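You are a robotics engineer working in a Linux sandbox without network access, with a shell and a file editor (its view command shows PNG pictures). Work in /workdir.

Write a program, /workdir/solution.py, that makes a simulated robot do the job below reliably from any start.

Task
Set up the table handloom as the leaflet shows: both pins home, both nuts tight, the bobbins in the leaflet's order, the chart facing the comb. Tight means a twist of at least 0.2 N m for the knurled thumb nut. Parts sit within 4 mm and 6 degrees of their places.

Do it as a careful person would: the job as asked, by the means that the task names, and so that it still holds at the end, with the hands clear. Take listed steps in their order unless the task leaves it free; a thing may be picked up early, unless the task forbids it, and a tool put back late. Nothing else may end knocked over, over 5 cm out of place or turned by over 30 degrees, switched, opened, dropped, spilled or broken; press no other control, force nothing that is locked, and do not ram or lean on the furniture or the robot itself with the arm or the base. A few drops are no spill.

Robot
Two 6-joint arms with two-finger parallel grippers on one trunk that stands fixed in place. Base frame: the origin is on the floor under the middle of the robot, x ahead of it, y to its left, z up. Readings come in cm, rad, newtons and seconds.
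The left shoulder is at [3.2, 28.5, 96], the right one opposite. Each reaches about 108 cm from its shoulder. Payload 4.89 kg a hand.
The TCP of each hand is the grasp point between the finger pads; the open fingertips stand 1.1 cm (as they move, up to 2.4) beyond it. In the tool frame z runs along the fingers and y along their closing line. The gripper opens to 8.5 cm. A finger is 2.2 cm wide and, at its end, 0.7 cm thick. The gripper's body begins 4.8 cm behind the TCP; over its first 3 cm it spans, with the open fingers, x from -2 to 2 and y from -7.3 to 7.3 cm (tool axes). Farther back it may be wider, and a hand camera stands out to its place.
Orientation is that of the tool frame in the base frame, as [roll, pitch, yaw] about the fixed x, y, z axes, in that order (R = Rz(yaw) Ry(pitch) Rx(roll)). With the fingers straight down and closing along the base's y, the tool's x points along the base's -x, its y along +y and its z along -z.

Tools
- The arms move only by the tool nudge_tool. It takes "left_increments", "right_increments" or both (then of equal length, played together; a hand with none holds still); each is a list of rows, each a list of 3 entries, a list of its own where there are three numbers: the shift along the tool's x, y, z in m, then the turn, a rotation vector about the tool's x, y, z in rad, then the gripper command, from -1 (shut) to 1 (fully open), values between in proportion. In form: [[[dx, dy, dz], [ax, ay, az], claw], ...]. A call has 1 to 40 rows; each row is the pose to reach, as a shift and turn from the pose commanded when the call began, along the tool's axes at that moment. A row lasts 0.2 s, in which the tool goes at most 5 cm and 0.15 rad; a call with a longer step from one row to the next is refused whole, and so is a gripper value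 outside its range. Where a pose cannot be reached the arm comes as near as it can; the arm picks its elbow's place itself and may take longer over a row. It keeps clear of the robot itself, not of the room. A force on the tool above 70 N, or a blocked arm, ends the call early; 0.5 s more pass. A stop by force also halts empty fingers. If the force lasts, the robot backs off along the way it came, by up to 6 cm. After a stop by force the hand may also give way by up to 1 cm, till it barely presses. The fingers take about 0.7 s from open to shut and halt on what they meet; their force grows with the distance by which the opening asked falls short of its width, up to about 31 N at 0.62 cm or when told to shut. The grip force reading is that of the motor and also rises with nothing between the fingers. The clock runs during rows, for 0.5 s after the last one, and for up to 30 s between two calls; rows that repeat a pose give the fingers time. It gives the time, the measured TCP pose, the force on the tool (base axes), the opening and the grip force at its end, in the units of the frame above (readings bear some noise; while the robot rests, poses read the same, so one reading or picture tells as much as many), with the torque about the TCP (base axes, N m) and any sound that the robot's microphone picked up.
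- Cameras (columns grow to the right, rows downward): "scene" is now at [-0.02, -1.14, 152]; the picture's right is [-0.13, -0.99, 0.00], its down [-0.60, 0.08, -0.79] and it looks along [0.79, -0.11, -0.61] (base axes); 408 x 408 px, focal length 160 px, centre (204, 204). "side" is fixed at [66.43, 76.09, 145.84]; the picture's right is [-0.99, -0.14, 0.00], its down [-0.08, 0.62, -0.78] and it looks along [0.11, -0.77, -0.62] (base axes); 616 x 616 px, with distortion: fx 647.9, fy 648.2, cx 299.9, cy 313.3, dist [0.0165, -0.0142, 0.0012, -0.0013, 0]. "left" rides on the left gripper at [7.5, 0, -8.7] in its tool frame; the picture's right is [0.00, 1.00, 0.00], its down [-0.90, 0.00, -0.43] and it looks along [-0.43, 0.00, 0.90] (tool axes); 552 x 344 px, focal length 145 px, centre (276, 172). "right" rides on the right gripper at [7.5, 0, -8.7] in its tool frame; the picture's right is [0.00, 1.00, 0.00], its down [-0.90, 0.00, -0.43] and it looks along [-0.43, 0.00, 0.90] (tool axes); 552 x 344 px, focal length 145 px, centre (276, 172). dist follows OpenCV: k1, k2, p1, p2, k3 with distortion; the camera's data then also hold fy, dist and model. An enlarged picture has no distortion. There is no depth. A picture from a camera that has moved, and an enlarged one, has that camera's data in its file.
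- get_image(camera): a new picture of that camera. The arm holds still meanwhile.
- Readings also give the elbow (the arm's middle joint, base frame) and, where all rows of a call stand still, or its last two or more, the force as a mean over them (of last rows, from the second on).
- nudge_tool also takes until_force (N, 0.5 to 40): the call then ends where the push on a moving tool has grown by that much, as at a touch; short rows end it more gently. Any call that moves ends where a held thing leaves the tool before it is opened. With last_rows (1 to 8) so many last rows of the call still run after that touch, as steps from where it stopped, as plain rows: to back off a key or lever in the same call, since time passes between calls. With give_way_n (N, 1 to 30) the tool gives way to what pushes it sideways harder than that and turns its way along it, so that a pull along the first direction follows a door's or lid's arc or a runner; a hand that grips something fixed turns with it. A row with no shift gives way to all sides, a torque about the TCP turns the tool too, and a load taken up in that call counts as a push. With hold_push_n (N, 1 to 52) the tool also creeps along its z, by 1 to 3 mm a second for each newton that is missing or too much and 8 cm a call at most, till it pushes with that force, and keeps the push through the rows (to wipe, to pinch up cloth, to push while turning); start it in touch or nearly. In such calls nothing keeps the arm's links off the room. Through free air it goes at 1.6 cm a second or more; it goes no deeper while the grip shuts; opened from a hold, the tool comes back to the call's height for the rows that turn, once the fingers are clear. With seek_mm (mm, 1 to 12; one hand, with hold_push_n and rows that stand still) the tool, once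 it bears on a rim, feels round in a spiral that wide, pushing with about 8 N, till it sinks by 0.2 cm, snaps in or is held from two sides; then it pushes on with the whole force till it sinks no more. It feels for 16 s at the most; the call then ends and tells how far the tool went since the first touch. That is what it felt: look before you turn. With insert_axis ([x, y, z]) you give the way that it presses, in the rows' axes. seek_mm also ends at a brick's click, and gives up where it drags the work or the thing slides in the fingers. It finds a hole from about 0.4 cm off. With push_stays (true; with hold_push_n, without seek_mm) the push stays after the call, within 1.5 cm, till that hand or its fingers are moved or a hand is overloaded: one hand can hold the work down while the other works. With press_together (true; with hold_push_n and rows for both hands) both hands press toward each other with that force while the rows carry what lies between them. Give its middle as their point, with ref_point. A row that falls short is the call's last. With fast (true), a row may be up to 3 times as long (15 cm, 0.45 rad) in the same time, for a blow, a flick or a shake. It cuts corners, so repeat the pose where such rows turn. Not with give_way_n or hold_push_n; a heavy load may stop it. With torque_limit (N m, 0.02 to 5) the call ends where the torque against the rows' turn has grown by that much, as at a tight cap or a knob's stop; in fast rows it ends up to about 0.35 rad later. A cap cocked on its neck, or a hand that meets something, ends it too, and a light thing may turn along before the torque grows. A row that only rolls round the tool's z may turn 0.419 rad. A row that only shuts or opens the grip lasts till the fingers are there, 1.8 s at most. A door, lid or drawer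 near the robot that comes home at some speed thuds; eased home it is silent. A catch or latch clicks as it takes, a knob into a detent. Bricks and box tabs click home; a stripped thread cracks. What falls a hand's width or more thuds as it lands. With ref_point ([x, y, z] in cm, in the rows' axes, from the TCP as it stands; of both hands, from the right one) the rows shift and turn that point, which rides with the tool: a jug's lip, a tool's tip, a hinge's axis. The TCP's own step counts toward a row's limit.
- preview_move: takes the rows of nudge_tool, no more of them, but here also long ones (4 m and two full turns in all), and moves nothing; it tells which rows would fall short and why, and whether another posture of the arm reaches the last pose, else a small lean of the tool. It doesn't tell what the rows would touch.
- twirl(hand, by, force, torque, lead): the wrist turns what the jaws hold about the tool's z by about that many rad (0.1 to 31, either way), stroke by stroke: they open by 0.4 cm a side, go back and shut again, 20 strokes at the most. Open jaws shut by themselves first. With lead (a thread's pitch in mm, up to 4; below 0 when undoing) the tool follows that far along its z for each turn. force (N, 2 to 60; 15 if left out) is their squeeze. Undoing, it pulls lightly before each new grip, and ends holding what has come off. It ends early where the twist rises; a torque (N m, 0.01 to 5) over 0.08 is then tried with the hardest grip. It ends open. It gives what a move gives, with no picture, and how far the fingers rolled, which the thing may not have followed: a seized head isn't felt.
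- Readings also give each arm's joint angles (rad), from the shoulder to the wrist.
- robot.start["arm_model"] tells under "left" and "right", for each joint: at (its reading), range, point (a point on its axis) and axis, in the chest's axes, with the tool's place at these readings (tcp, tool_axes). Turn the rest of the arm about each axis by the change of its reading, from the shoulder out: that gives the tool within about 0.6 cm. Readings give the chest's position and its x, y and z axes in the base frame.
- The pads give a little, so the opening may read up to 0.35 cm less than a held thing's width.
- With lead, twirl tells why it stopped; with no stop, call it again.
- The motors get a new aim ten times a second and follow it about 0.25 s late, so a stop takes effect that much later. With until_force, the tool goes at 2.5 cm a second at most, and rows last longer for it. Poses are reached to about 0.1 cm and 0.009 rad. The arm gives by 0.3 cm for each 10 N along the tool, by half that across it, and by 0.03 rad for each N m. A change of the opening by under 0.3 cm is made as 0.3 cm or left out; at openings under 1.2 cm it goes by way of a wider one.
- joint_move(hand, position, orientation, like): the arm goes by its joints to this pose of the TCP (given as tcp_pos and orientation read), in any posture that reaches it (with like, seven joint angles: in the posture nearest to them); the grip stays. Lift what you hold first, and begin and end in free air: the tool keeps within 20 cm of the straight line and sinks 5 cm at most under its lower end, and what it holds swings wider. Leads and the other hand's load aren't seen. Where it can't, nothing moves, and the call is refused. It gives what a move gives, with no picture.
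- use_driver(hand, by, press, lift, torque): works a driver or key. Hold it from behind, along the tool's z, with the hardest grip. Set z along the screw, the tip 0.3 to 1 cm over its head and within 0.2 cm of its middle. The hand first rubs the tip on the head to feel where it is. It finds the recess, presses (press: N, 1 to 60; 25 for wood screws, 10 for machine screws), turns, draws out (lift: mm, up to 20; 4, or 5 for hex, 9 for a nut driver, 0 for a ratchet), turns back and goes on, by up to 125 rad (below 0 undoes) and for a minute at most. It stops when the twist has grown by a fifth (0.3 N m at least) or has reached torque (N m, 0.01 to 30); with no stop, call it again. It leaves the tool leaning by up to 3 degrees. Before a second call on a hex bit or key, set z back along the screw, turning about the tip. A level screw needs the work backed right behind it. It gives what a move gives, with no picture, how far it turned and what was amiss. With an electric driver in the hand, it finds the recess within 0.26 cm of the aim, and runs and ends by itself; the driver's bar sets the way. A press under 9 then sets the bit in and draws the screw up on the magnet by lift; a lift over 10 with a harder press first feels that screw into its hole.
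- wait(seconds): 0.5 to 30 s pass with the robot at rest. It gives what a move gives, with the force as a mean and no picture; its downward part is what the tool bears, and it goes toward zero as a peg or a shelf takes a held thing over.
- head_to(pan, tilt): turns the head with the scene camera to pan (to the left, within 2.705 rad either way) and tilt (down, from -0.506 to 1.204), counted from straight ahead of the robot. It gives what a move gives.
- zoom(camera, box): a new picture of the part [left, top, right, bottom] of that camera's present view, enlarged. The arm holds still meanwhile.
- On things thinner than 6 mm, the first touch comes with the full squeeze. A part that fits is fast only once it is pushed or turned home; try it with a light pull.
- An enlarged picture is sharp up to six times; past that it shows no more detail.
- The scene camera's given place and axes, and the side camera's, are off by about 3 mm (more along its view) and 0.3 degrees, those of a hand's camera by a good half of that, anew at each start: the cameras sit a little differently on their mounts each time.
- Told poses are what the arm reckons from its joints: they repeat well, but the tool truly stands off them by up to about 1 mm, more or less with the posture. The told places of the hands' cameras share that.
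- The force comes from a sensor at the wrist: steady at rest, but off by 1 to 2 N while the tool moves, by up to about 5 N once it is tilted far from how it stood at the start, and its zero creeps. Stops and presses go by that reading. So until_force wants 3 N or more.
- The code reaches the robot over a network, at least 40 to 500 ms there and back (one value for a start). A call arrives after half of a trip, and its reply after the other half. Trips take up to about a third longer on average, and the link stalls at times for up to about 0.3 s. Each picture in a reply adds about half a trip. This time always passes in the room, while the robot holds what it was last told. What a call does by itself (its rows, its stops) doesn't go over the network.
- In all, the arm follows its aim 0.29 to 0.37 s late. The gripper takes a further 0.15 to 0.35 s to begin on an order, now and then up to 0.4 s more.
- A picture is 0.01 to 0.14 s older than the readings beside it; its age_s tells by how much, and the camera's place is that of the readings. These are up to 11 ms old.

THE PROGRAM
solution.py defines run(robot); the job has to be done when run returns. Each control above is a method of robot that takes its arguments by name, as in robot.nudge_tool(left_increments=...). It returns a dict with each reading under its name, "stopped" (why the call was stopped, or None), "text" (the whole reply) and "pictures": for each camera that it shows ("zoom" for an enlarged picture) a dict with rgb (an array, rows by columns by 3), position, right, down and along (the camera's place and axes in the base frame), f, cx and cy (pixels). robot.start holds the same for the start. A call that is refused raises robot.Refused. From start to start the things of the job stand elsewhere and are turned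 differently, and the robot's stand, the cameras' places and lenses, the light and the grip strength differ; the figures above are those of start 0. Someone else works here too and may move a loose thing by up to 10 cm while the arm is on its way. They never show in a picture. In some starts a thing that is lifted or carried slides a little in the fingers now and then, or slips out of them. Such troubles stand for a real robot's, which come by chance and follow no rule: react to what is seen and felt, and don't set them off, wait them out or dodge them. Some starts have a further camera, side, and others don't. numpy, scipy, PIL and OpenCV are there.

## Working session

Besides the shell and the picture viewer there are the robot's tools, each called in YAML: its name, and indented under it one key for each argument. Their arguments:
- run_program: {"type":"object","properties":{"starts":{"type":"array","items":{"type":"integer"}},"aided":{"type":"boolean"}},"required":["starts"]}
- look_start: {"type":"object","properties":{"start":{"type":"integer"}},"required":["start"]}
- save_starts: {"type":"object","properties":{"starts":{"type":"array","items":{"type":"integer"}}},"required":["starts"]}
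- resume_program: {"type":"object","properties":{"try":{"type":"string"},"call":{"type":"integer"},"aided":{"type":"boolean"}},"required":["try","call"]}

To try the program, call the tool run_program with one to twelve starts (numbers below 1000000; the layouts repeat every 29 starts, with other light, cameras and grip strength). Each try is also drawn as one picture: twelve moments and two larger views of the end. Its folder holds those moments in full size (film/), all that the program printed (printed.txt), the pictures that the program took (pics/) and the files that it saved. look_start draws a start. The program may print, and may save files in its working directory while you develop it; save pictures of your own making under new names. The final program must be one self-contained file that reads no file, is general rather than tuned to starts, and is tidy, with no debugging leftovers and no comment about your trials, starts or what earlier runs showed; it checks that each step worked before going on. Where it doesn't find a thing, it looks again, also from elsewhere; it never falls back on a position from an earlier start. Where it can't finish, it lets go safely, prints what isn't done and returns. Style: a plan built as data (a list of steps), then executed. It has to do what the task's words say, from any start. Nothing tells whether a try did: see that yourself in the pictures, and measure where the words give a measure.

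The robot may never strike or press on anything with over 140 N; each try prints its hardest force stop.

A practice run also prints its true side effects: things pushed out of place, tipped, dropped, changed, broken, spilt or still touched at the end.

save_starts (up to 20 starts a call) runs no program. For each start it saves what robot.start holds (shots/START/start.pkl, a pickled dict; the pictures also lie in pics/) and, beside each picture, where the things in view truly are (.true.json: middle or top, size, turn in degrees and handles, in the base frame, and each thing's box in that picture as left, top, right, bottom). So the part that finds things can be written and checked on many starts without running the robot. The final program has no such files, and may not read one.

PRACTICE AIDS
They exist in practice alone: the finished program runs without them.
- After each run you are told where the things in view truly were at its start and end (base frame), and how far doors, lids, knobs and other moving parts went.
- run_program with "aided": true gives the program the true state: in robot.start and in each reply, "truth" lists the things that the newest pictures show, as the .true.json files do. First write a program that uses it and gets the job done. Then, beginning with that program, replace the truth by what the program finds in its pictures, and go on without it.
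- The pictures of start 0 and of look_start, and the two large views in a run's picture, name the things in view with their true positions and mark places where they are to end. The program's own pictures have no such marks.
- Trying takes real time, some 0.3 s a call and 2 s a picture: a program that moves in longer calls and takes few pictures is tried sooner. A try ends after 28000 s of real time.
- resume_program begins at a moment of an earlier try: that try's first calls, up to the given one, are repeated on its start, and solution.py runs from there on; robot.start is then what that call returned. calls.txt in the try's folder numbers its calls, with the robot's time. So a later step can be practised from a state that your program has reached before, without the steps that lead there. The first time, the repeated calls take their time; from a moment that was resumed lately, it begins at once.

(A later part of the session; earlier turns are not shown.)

View /workdir/v/a.png

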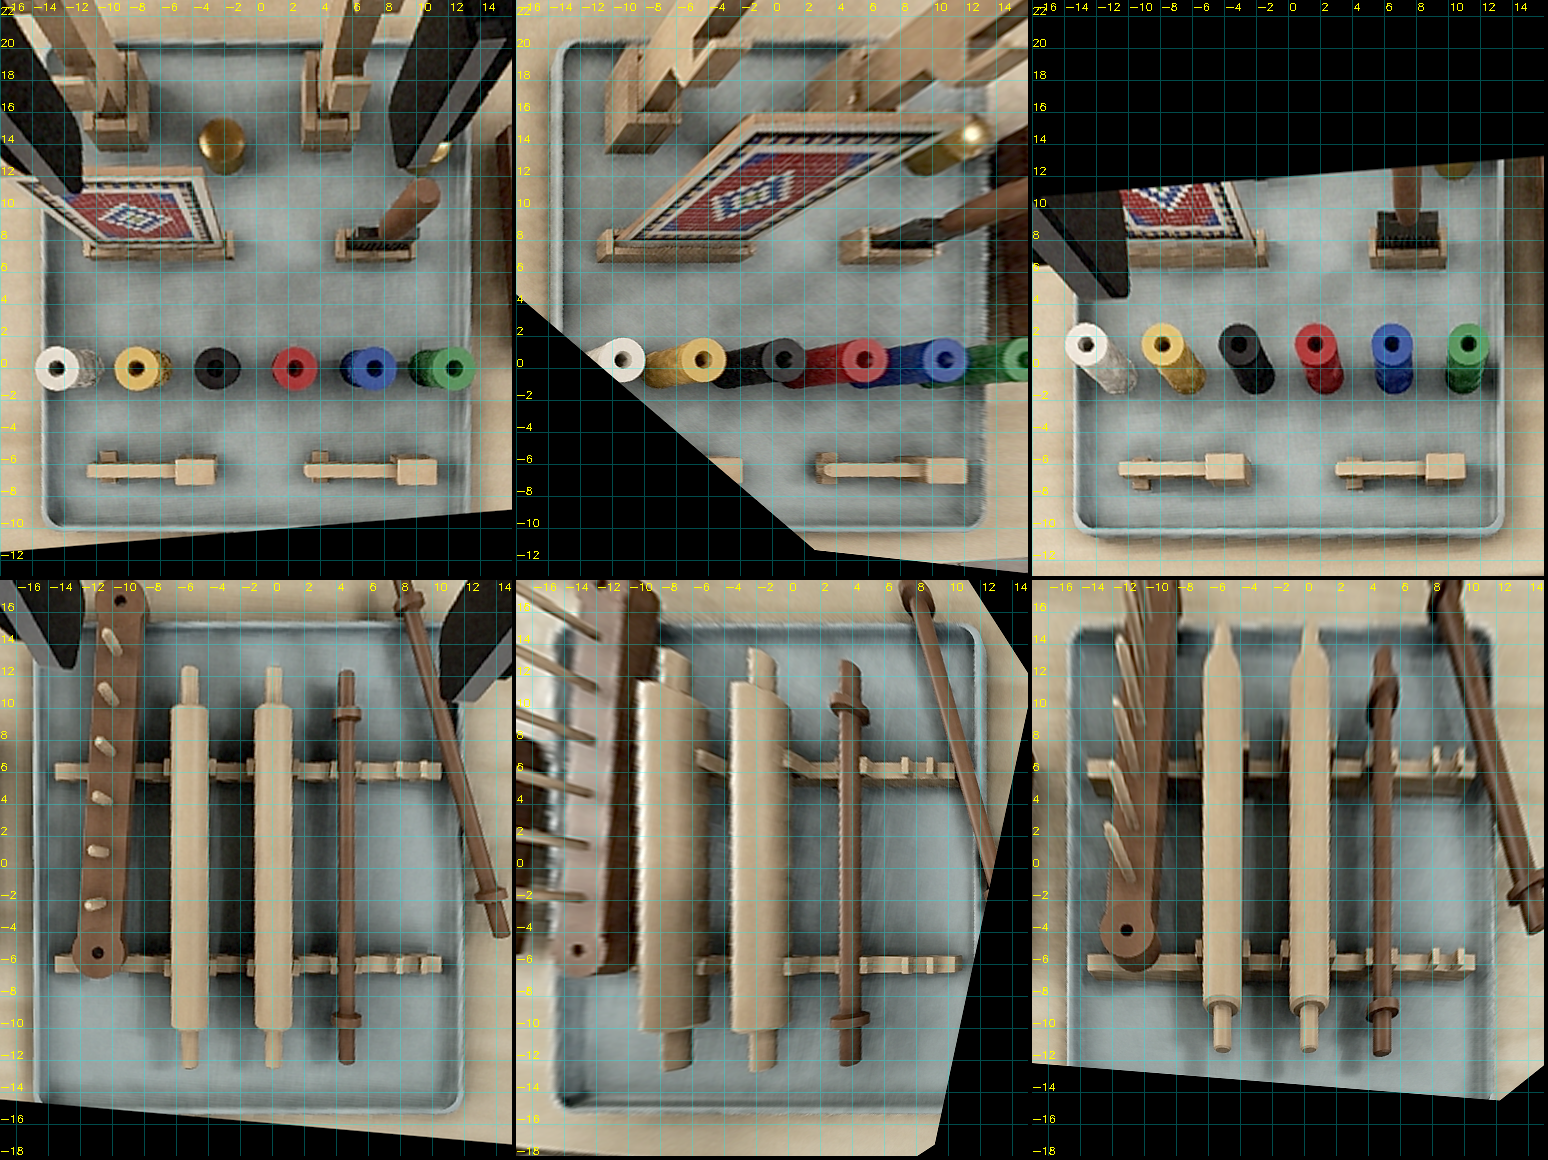

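```bash
cd /workdir && ls -la . src dev runs | head -100 && cat src/a_geometry.py
```

```text
.:
total 60
drwxr-xr-x  9 agent agent  4096 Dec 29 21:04 .
drwxr-xr-x 22 root  root   4096 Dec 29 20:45 ..
drwxr-xr-x  2 agent agent  4096 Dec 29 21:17 dev
drwxr-xr-x  2 agent agent  4096 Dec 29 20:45 pics
drwxr-xr-x  7 agent agent  4096 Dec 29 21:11 runs
drwxr-xr-x 36 agent agent  4096 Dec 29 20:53 shots
-rw-r--r--  1 agent agent 22298 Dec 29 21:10 solution.py
drwxr-xr-x  2 agent agent  4096 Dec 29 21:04 src
drwxr-xr-x  3 agent agent  4096 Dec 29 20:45 start0
drwxr-xr-x  2 agent agent  4096 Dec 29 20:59 v

dev:
total 108
drwxr-xr-x 2 agent agent  4096 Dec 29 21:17 .
drwxr-xr-x 9 agent agent  4096 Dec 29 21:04 ..
-rw-r--r-- 1 agent agent  2164 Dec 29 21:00 geo.py
-rw-r--r-- 1 agent agent  2524 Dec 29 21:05 l5.pkl
-rw-r--r-- 1 agent agent  2465 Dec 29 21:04 lib.py
-rw-r--r-- 1 agent agent   801 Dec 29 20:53 mont.py
-rw-r--r-- 1 agent agent  2044 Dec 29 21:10 probe2.py
-rw-r--r-- 1 agent agent  2208 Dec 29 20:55 probe_lib.py
-rw-r--r-- 1 agent agent  1084 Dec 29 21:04 r5.pkl
-rw-r--r-- 1 agent agent   543 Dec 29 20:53 summ.py
-rw-r--r-- 1 agent agent 45011 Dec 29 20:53 summ.txt
-rw-r--r-- 1 agent agent   895 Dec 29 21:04 t1.py
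-rw-r--r-- 1 agent agent  1927 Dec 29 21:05 t2.py
-rw-r--r-- 1 agent agent  1050 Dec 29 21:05 t3.py
-rw-r--r-- 1 agent agent  4069 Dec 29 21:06 t4.py
-rw-r--r-- 1 agent agent   466 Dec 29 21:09 t5.py
-rw-r--r-- 1 agent agent  1043 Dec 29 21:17 t6.py

runs:
total 28
drwxr-xr-x 7 agent agent 4096 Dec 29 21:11 .
drwxr-xr-x 9 agent agent 4096 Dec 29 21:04 ..
drwxr-xr-x 4 agent agent 4096 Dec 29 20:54 003_start0
drwxr-xr-x 4 agent agent 4096 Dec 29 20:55 004_start0
drwxr-xr-x 4 agent agent 4096 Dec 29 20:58 005_start0
drwxr-xr-x 4 agent agent 4096 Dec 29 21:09 006_start0
drwxr-xr-x 4 agent agent 4096 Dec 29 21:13 007_start0

src:
total 32
drwxr-xr-x 2 agent agent 4096 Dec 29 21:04 .
drwxr-xr-x 9 agent agent 4096 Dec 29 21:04 ..
-rw-r--r-- 1 agent agent 7338 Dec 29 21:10 a_geometry.py
-rw-r--r-- 1 agent agent 4521 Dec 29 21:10 b_parts.py
-rw-r--r-- 1 agent agent 6103 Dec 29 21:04 c_vision.py
import itertools
import math

import cv2
import numpy as np
from scipy.spatial import ConvexHull
from scipy.spatial.transform import Rotation

X, Y, Z = np.eye(3)


# ---------------------------------------------------------------- rigid motions (cm, degrees)

def rigid(place=(0, 0, 0), axes=np.eye(3)):
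    pose = np.eye(4)
    pose[:3, :3], pose[:3, 3] = axes, place
    return pose


def shift(x=0.0, y=0.0, z=0.0):
    return rigid((x, y, z))


def turn(axis, degrees):
    return rigid(axes=Rotation.from_rotvec(unit(axis) * math.radians(degrees)).as_matrix())


def unit(vector):
    return vector / np.maximum(np.linalg.norm(vector, axis=-1, keepdims=True), 1e-12)


def inverse(pose):
    return rigid(-pose[:3, :3].T @ pose[:3, 3], pose[:3, :3].T)


def carry(pose, points):
    return np.asarray(points, float) @ pose[:3, :3].T + pose[:3, 3]


def from_twist(twist):
    return rigid(twist[:3], Rotation.from_rotvec(twist[3:]).as_matrix())


def to_twist(pose):
    return np.r_[pose[:3, 3], Rotation.from_matrix(pose[:3, :3]).as_rotvec()]


def gap_between(first, second):
    """Distance (cm) and angle (degrees) between two poses."""
    twist = to_twist(inverse(first) @ second)
    return np.linalg.norm(twist[:3]), math.degrees(np.linalg.norm(twist[3:]))


def angle_between(first, second):
    return math.degrees(math.acos(np.clip(unit(first) @ unit(second), -1, 1)))


def heading(vector):
    return math.degrees(math.atan2(vector[1], vector[0]))


def crosswise(axis):
    """Two unit vectors square to the axis and to each other."""
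    first = unit(np.cross(axis, np.where(np.abs(axis[..., :1]) < 0.8, X, Y)))
    return first, np.cross(axis, first)


# ---------------------------------------------------------------- shapes

class Shape:
    """A rigid thing made of convex pieces, with the edges that a camera can see on it."""

    def __init__(self, spacing=0.3):
        self.spacing = spacing
        self.pieces, self.corners = [], []
        self.creases, self.lines, self.rings = [], [], []

    def along(self, start, end):
        count = max(1, round(np.linalg.norm(end - start) / self.spacing))
        return start + np.outer((np.arange(count) + 0.5) / count, end - start)

    def solid(self, corners, edged=True):
        hull = ConvexHull(corners)
        self.pieces.append(np.unique(hull.equations.round(5), axis=0))
        self.corners.append(hull.points)
        for face, others in enumerate(hull.neighbors if edged else []):
            for other in others[others > face]:
                if hull.equations[face, :3] @ hull.equations[other, :3] < 0.94:
                    start, end = hull.points[np.intersect1d(hull.simplices[face], hull.simplices[other])]
                    self.creases += [np.r_[point, unit(end - start)] for point in self.along(start, end)]
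        return self

    def box(self, xs, ys, zs, edged=True):
        return self.solid(list(itertools.product(xs, ys, zs)), edged)

    def slab(self, xs, outline, edged=True):
        """An outline in y and z, drawn out along x."""
        return self.solid([(x, y, z) for x in xs for y, z in outline], edged)

    def line(self, start, end):
        start, end = np.array([start, end], float)
        self.lines += [np.r_[point, unit(end - start)] for point in self.along(start, end)]

    def loop(self, corners):
        for start, end in itertools.pairwise(corners + corners[:1]):
            self.line(start, end)
        return self

    def circle(self, middle, axis, radius, store=None):
        first, second = crosswise(axis)
        count = max(10, round(2 * math.pi * radius / self.spacing))
        for angle in np.arange(count) * 2 * math.pi / count:
            out = first * math.cos(angle) + second * math.sin(angle)
            (self.lines if store is None else store).append(np.r_[middle + radius * out, np.cross(axis, out)])
        return self

    def round(self, origin, axis, profile, rims=()):
        """A turned piece; the profile lists (place along the axis, radius), rims picks its sharp rows."""
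        first, second = crosswise(axis)
        spokes = [first * math.cos(a) + second * math.sin(a) for a in np.arange(12) * math.pi / 6]
        self.solid([origin + at * axis + radius * spoke for at, radius in profile for spoke in spokes], False)
        for start, end in itertools.pairwise(np.array(profile, float)):
            if end[0] - start[0] > 0.25:
                slope = (end[1] - start[1]) / (end[0] - start[0])
                self.rings += [np.r_[origin + at * axis, axis, radius, slope] for at, radius in self.along(start, end)]
        for row in rims:
            self.circle(origin + profile[row][0] * axis, axis, profile[row][1], self.creases)
        return self

    def finish(self):
        faces = max(len(piece) for piece in self.pieces)
        self.planes = np.array([np.pad(piece, ((0, faces - len(piece)), (0, 0)), 'edge') for piece in self.pieces])
        self.hull = np.vstack(self.corners)
        self.middle = (self.hull.min(0) + self.hull.max(0)) / 2
        self.reach = np.linalg.norm(self.hull - self.middle, axis=1).max()
        creases = np.reshape(self.creases, (-1, 6))
        first, second = crosswise(creases[:, 3:])
        buried = sum(self.clearance(creases[:, :3] + 0.06 * (first * math.cos(a) + second * math.sin(a))) < 0
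                     for a in (np.arange(16) + 0.5) * math.pi / 8)
        self.edges = np.vstack([creases[(buried < 8) | ((buried > 8) & (buried < 15))], np.reshape(self.lines, (-1, 6))])
        self.rings = np.reshape(self.rings, (-1, 8))
        return self

    def clearance(self, points):
        """About how far each point lies outside the shape; below zero inside it."""
        return (self.planes[..., :3] @ points.T + self.planes[..., 3:]).max(1).min(0)

    def hides(self, points, eye):
        """Which points the shape covers for an eye, all in the shape's own frame."""
        rays = eye - points
        nearest = np.clip(((self.middle - points) * rays).sum(1) / (rays ** 2).sum(1), 0, 1)
        near = np.linalg.norm(points + nearest[:, None] * rays - self.middle, axis=1) < self.reach
        height = self.planes[..., :3] @ points[near].T + self.planes[..., 3:] + 0.015
        rate = self.planes[..., :3] @ rays[near].T + 1e-9
        crossing = -height / rate
        enter, leave = np.where(rate < 0, crossing, 0).max(1), np.where(rate > 0, crossing, 1).min(1)
        near[near] = (np.maximum(enter, 0) < np.minimum(leave, 1)).any(0)
        return near

    def outline(self, eye):
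        """Points and directions of the edges and the round silhouettes seen from the eye."""
        middle, axis, radius, slope = np.split(self.rings, [3, 6, 7], axis=1)
        height = ((eye - middle) * axis).sum(1, keepdims=True)
        across = eye - middle - height * axis
        cosine = (radius + slope * height) / np.linalg.norm(across, axis=1, keepdims=True)
        sine = np.sqrt(np.clip(1 - cosine ** 2, 0, 1))
        found = [self.edges]
        for side in (-1, 1):
            out = cosine * unit(across) + side * sine * np.cross(axis, unit(across))
            found.append(np.hstack([middle + radius * out, unit(axis + slope * out)])[sine[:, 0] > 0.3])
        found = np.vstack(found)
        found = found[~self.hides(found[:, :3], eye)]
        return found[:, :3], found[:, 3:]
```

```bash
cd /workdir && cat src/b_parts.py && cat src/c_vision.py
```

```text
# ---------------------------------------------------------------- the kit
# Loom frame: origin under the middle of the base, x to the weaver's right, y to the back, z up.

POST_X, PLATE_TOP, SOCKET_TOP, SOCKET_FACE, SLOT_TOP, PIN_Z = 10.5, 1.8, 5.2, 2.53, 3.0, 3.4
COMB_Y, CHART_Y = -5.62, 6.0
POST_LENGTH, STUD_LENGTH, HOOK_Y, HOOK_SEATS = 20.0, 2.2, 2.08, (6.2, 11.6, 16.6)
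PIN_HEAD, PIN_SHANK = 2.4, 5.6
RAIL_THICKNESS, PEG_LENGTH, PEG_XS = 1.2, 2.4, (-7.5, -4.5, -1.5, 1.5, 4.5, 7.5)
NUT_RADIUS, NUT_HEIGHT, BOBBIN_RADIUS, BOBBIN_HEIGHT = 1.3, 1.8, 1.2, 3.6
SQUARE = ((-1, -1), (1, -1), (1, 1), (-1, 1))


def add_pocket(shape, x, y, inner, wall, foot, top):
    """Four walls round an opening whose mouth is chamfered."""
    outer = np.add(inner, wall)
    for side in (-1, 1):
        cuts = [[(side * near, foot), (side * far, foot), (side * far, top), (side * (near + 0.22), top),
                 (side * near, top - 0.25)] for near, far in zip(inner, outer)]
        shape.solid([(x + a, y + b, z) for a, z in cuts[0] for b in (-outer[1], outer[1])], False)
        shape.solid([(x + a, y + b, z) for b, z in cuts[1] for a in (-inner[0], inner[0])], False)
    for half, z in ((outer, top), (outer, foot), (inner, top - 0.25)):
        shape.loop([(x + a * half[0], y + b * half[1], z) for a, b in SQUARE])
    for a, b in SQUARE:
        shape.line((x + a * outer[0], y + b * outer[1], foot), (x + a * outer[0], y + b * outer[1], top))


def base_shape():
    shape = Shape(0.4).box((-13.43, 13.43), (-7.14, 7.14), (0.05, PLATE_TOP - 0.05))
    for x in (-POST_X, POST_X):
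        add_pocket(shape, x, 0, (0.82, 1.52), 1.0, PLATE_TOP - 0.05, SOCKET_TOP)
        for y in (-SOCKET_FACE, SOCKET_FACE):
            shape.loop([(x + a * 0.46, y, PIN_Z + b * 0.46) for a, b in SQUARE])
    add_pocket(shape, 0, COMB_Y, (1.87, 0.37), 0.5, PLATE_TOP - 0.05, SLOT_TOP)
    add_pocket(shape, 0, CHART_Y, (4.1, 0.26), 0.5, PLATE_TOP - 0.05, SLOT_TOP)
    return shape.finish()


def upright_shape():
    shape = Shape(0.4).box((-0.79, 0.79), (-1.49, 1.49), (0, POST_LENGTH))
    bracket = ((1.49, -1.4), (3.3, -0.6), (3.3, 0), (1.49, 0))
    lip = ((2.66, 0), (3.3, 0), (3.3, 1.3), (3.0, 1.3), (2.66, 0.9))
    for side, z in [(-1, seat) for seat in HOOK_SEATS] + [(1, HOOK_SEATS[1])]:
        for outline in (bracket, lip):
            shape.slab((-0.79, 0.79), [(side * y, z + up) for y, up in outline])
    return shape.round(POST_LENGTH * Z, Z, [(0, 0.29), (STUD_LENGTH - 0.1, 0.29), (STUD_LENGTH, 0.2)], [2]).finish()


def pin_shape():
    """The pin points along y; its origin is in the middle of the head's shoulder."""
    shape = Shape(0.2).box((-0.77, 0.77), (-PIN_HEAD, 0), (-0.77, 0.77))
    sections = ((0, 0.41), (PIN_SHANK - 0.2, 0.41), (PIN_SHANK, 0.22))
    return shape.solid([(a * half, y, b * half) for y, half in sections for a, b in SQUARE]).finish()


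def comb_shape():
    shape = Shape(0.2).box((-1.8, 1.8), (-0.3, 0.3), (0, 3.2))
    return shape.round(0 * Z, Z, [(3.2, 0.6), (4.1, 0.8), (7.75, 0.8), (8.35, 0.5)], [3]).finish()


def chart_shape():
    """The printed face looks along -y."""
    shape = Shape(0.3).box((-3.98, 3.98), (-0.2, 0.2), (0, 10))
    return shape.loop([(-3.5, -0.2, 1.09), (3.5, -0.2, 1.09), (3.5, -0.2, 9.6), (-3.5, -0.2, 9.6)]).finish()


def spindle(shape):
    return shape.round(0 * X, X, [(-11.9, 0.42), (-11.8, 0.5), (11.8, 0.5), (11.9, 0.42)], [0, 3])


def beam_shape():
    profile = [(-9.55, 0.88), (-9.32, 1.1), (9.32, 1.1), (9.55, 0.88)]
    return spindle(Shape(0.3)).round(0 * X, X, profile, [0, 3]).finish()


def rod_shape():
    shape = spindle(Shape(0.3))
    for start in (-9.55, 9.0):
        shape.round(0 * X, X, [(start, 0.9), (start + 0.55, 0.9)], [0, 1])
    return shape.finish()


def rail_shape():
    shape = Shape(0.3).box((-POST_X, POST_X), (-1.27, 1.27), (0, RAIL_THICKNESS))
    for x in (-POST_X, POST_X):
        shape.round(x * X, Z, [(0, 1.55), (RAIL_THICKNESS, 1.55)], [0, 1])
        shape.circle(x * X + RAIL_THICKNESS * Z, Z, 0.36)
    for x in PEG_XS:
        shape.round(x * X + RAIL_THICKNESS * Z, Z, [(0, 0.3), (PEG_LENGTH - 0.35, 0.3), (PEG_LENGTH, 0.15)], [2])
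    return shape.finish()


def nut_shape():
    return Shape(0.15).round(0 * Z, Z, [(0, NUT_RADIUS), (NUT_HEIGHT, NUT_RADIUS)], [0, 1]).finish()


def bobbin_shape():
    shape = Shape(0.2).round(0 * Z, Z, [(0, BOBBIN_RADIUS), (BOBBIN_HEIGHT, BOBBIN_RADIUS)], [0, 1])
    return shape.circle(BOBBIN_HEIGHT * Z, Z, 0.48).circle(0 * Z, Z, 0.48).finish()


# ---------------------------------------------------------------- pictures and model fitting

class View:
    """A picture, the pose of its camera, and the things that may stand in the line of sight."""

    def __init__(self, picture, mount=np.eye(4)):
        axes = np.column_stack([picture['right'], picture['down'], picture['along']])
        self.told = rigid(picture['position'], Rotation.from_matrix(axes).as_matrix())
        self.pose = self.told @ mount
        self.focal, self.centre = picture['f'], np.array([picture['cx'], picture['cy']]) - 0.5
        self.rgb = np.asarray(picture['rgb'])[..., :3]
        self.size = np.array(self.rgb.shape[1::-1])
        self.tone = cv2.GaussianBlur(np.sqrt(self.rgb.astype(np.float32) + 6), (0, 0), 0.8)
        self.covers = []

    def project(self, points):
        local = (points - self.pose[:3, 3]) @ self.pose[:3, :3]
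        return self.focal * local[..., :2] / np.maximum(local[..., 2:], 0.5) + self.centre

    def inside(self, pixels, border=3):
        return ((pixels > border) & (pixels < self.size - 1 - border)).all(-1)

    def sample(self, image, pixels):
        grid = pixels.reshape(len(pixels), -1, 2).astype(np.float32)
        values = cv2.remap(image, grid, None, cv2.INTER_LINEAR, borderMode=cv2.BORDER_REPLICATE)
        return values.reshape(pixels.shape[:-1] + (-1,))

    def uncovered(self, points):
        free = self.inside(self.project(points))
        for shape, pose in self.covers:
            back = inverse(pose)
            free[free] = ~shape.hides(carry(back, points[free]), carry(back, self.pose[:3, 3]))
        return free

    def outline(self, shape, pose):
        """The shape's visible edge points (own frame), their pixels and the edge's normal there."""
        points, directions = shape.outline(carry(inverse(pose), self.pose[:3, 3]))
        pixels = self.project(carry(pose, points))
        step = self.project(carry(pose, points + 0.01 * directions)) - pixels
        scale = self.focal / np.linalg.norm(carry(pose, points) - self.pose[:3, 3], axis=1)
        keep = self.uncovered(carry(pose, points)) & (np.linalg.norm(step, axis=1) > 0.002 * scale)
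        return points[keep], pixels[keep], unit(step[keep])[:, ::-1] * (1, -1), scale[keep]

    def edges_near(self, pixels, normals, span):
        """Offsets along each normal (pixels) and strengths of the four clearest edges within the span."""
        steps = np.arange(-math.ceil(span) - 2, math.ceil(span) + 3)
        line = pixels[:, None] + steps[None, :, None] * normals[:, None]
        beside = normals[:, None, ::-1] * (1, -1)
        profile = sum(self.sample(self.tone, line + offset * beside) for offset in (-1.5, 0, 1.5)) / 3
        slope = np.linalg.norm(profile[:, 2:] - profile[:, :-2], axis=2) / 2
        before, middle, after = slope[:, :-2], slope[:, 1:-1], slope[:, 2:]
        peaks = np.where((middle >= before) & (middle > after), middle, 0)
        offsets = steps[2:-2] + 0.5 * (before - after) / np.minimum(before - 2 * middle + after, -1e-6)
        best = np.argsort(-peaks, axis=1)[:, :4]
        return np.take_along_axis(offsets, best, 1), np.take_along_axis(peaks, best, 1)


class Sighting:
    """The edges of one shape in one view, matched to edges of the picture."""

    FAINT = 0.3

    def __init__(self, view, shape, pose, slack):
        self.view = view
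        self.points, self.pixels, self.normals, self.scale = view.outline(shape, pose)
        self.width = np.maximum(slack * self.scale, 1.0)
        if len(self.points):
            self.offsets, strength = view.edges_near(self.pixels, self.normals, min(2.5 * self.width.max(), 60))
            self.trust = strength ** 2 / (strength ** 2 + self.FAINT ** 2)

    def misses(self, pose):
        """For each edge point: how far the picture's edge lies off (pixels) and how much that counts."""
        moved = ((self.view.project(carry(pose, self.points)) - self.pixels) * self.normals).sum(1)
        miss = self.offsets - moved[:, None]
        weight = self.trust * np.exp(-0.5 * (miss / self.width[:, None]) ** 2)
        share = weight ** 2 / (np.sum(weight ** 2, axis=1, keepdims=True) + 1e-12)
        return (share * miss).sum(1), weight.max(1)

    def slopes(self, pose):
        """How the edge points move along their normals for a twist of the shape, and of the camera."""
        camera = inverse(self.view.pose) @ pose
        local = carry(camera, self.points)
        lateral = (self.normals * local[:, :2]).sum(1) / local[:, 2]
        pull = self.view.focal / local[:, 2:] * np.column_stack([self.normals, -lateral])
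        own = pull @ camera[:3, :3]
        return np.hstack([own, np.cross(self.points, own)]), -np.hstack([pull, np.cross(local, pull)])

    def certainty(self, weight):
        return weight / ((0.05 * self.scale) ** 2 + 1.0)


def fit(shape, pose, views, spread, slacks=(0.3, 0.15, 0.08, 0.04), prior=None):
    """Moves the pose till the shape's edges lie on those of the pictures.

    spread is the doubt in the prior pose, as shifts (cm) and turns (degrees) in its own axes.
    Gives the pose and the share of its edges that the pictures bear out."""
    prior = pose if prior is None else prior
    stiffness = np.diag(1 / np.r_[spread[:3], np.radians(spread[3:])] ** 2)
    support = 0.0
    for slack in slacks:
        sightings = [s for s in (Sighting(view, shape, pose, slack) for view in views) if len(s.points)]
        for _ in range(5 if sightings else 0):
            matrix, vector, weights = stiffness.copy(), -stiffness @ to_twist(inverse(prior) @ pose), []
            for sighting in sightings:
                miss, weight = sighting.misses(pose)
                slopes = sighting.slopes(pose)[0]
                weighted = slopes.T * sighting.certainty(weight)
                matrix, vector = matrix + weighted @ slopes, vector + weighted @ miss
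                weights.append(weight)
            pose = pose @ from_twist(np.linalg.solve(matrix, vector))
            support = np.concatenate(weights).sum() / (sum(map(len, weights)) + 10)
    return pose, support
```

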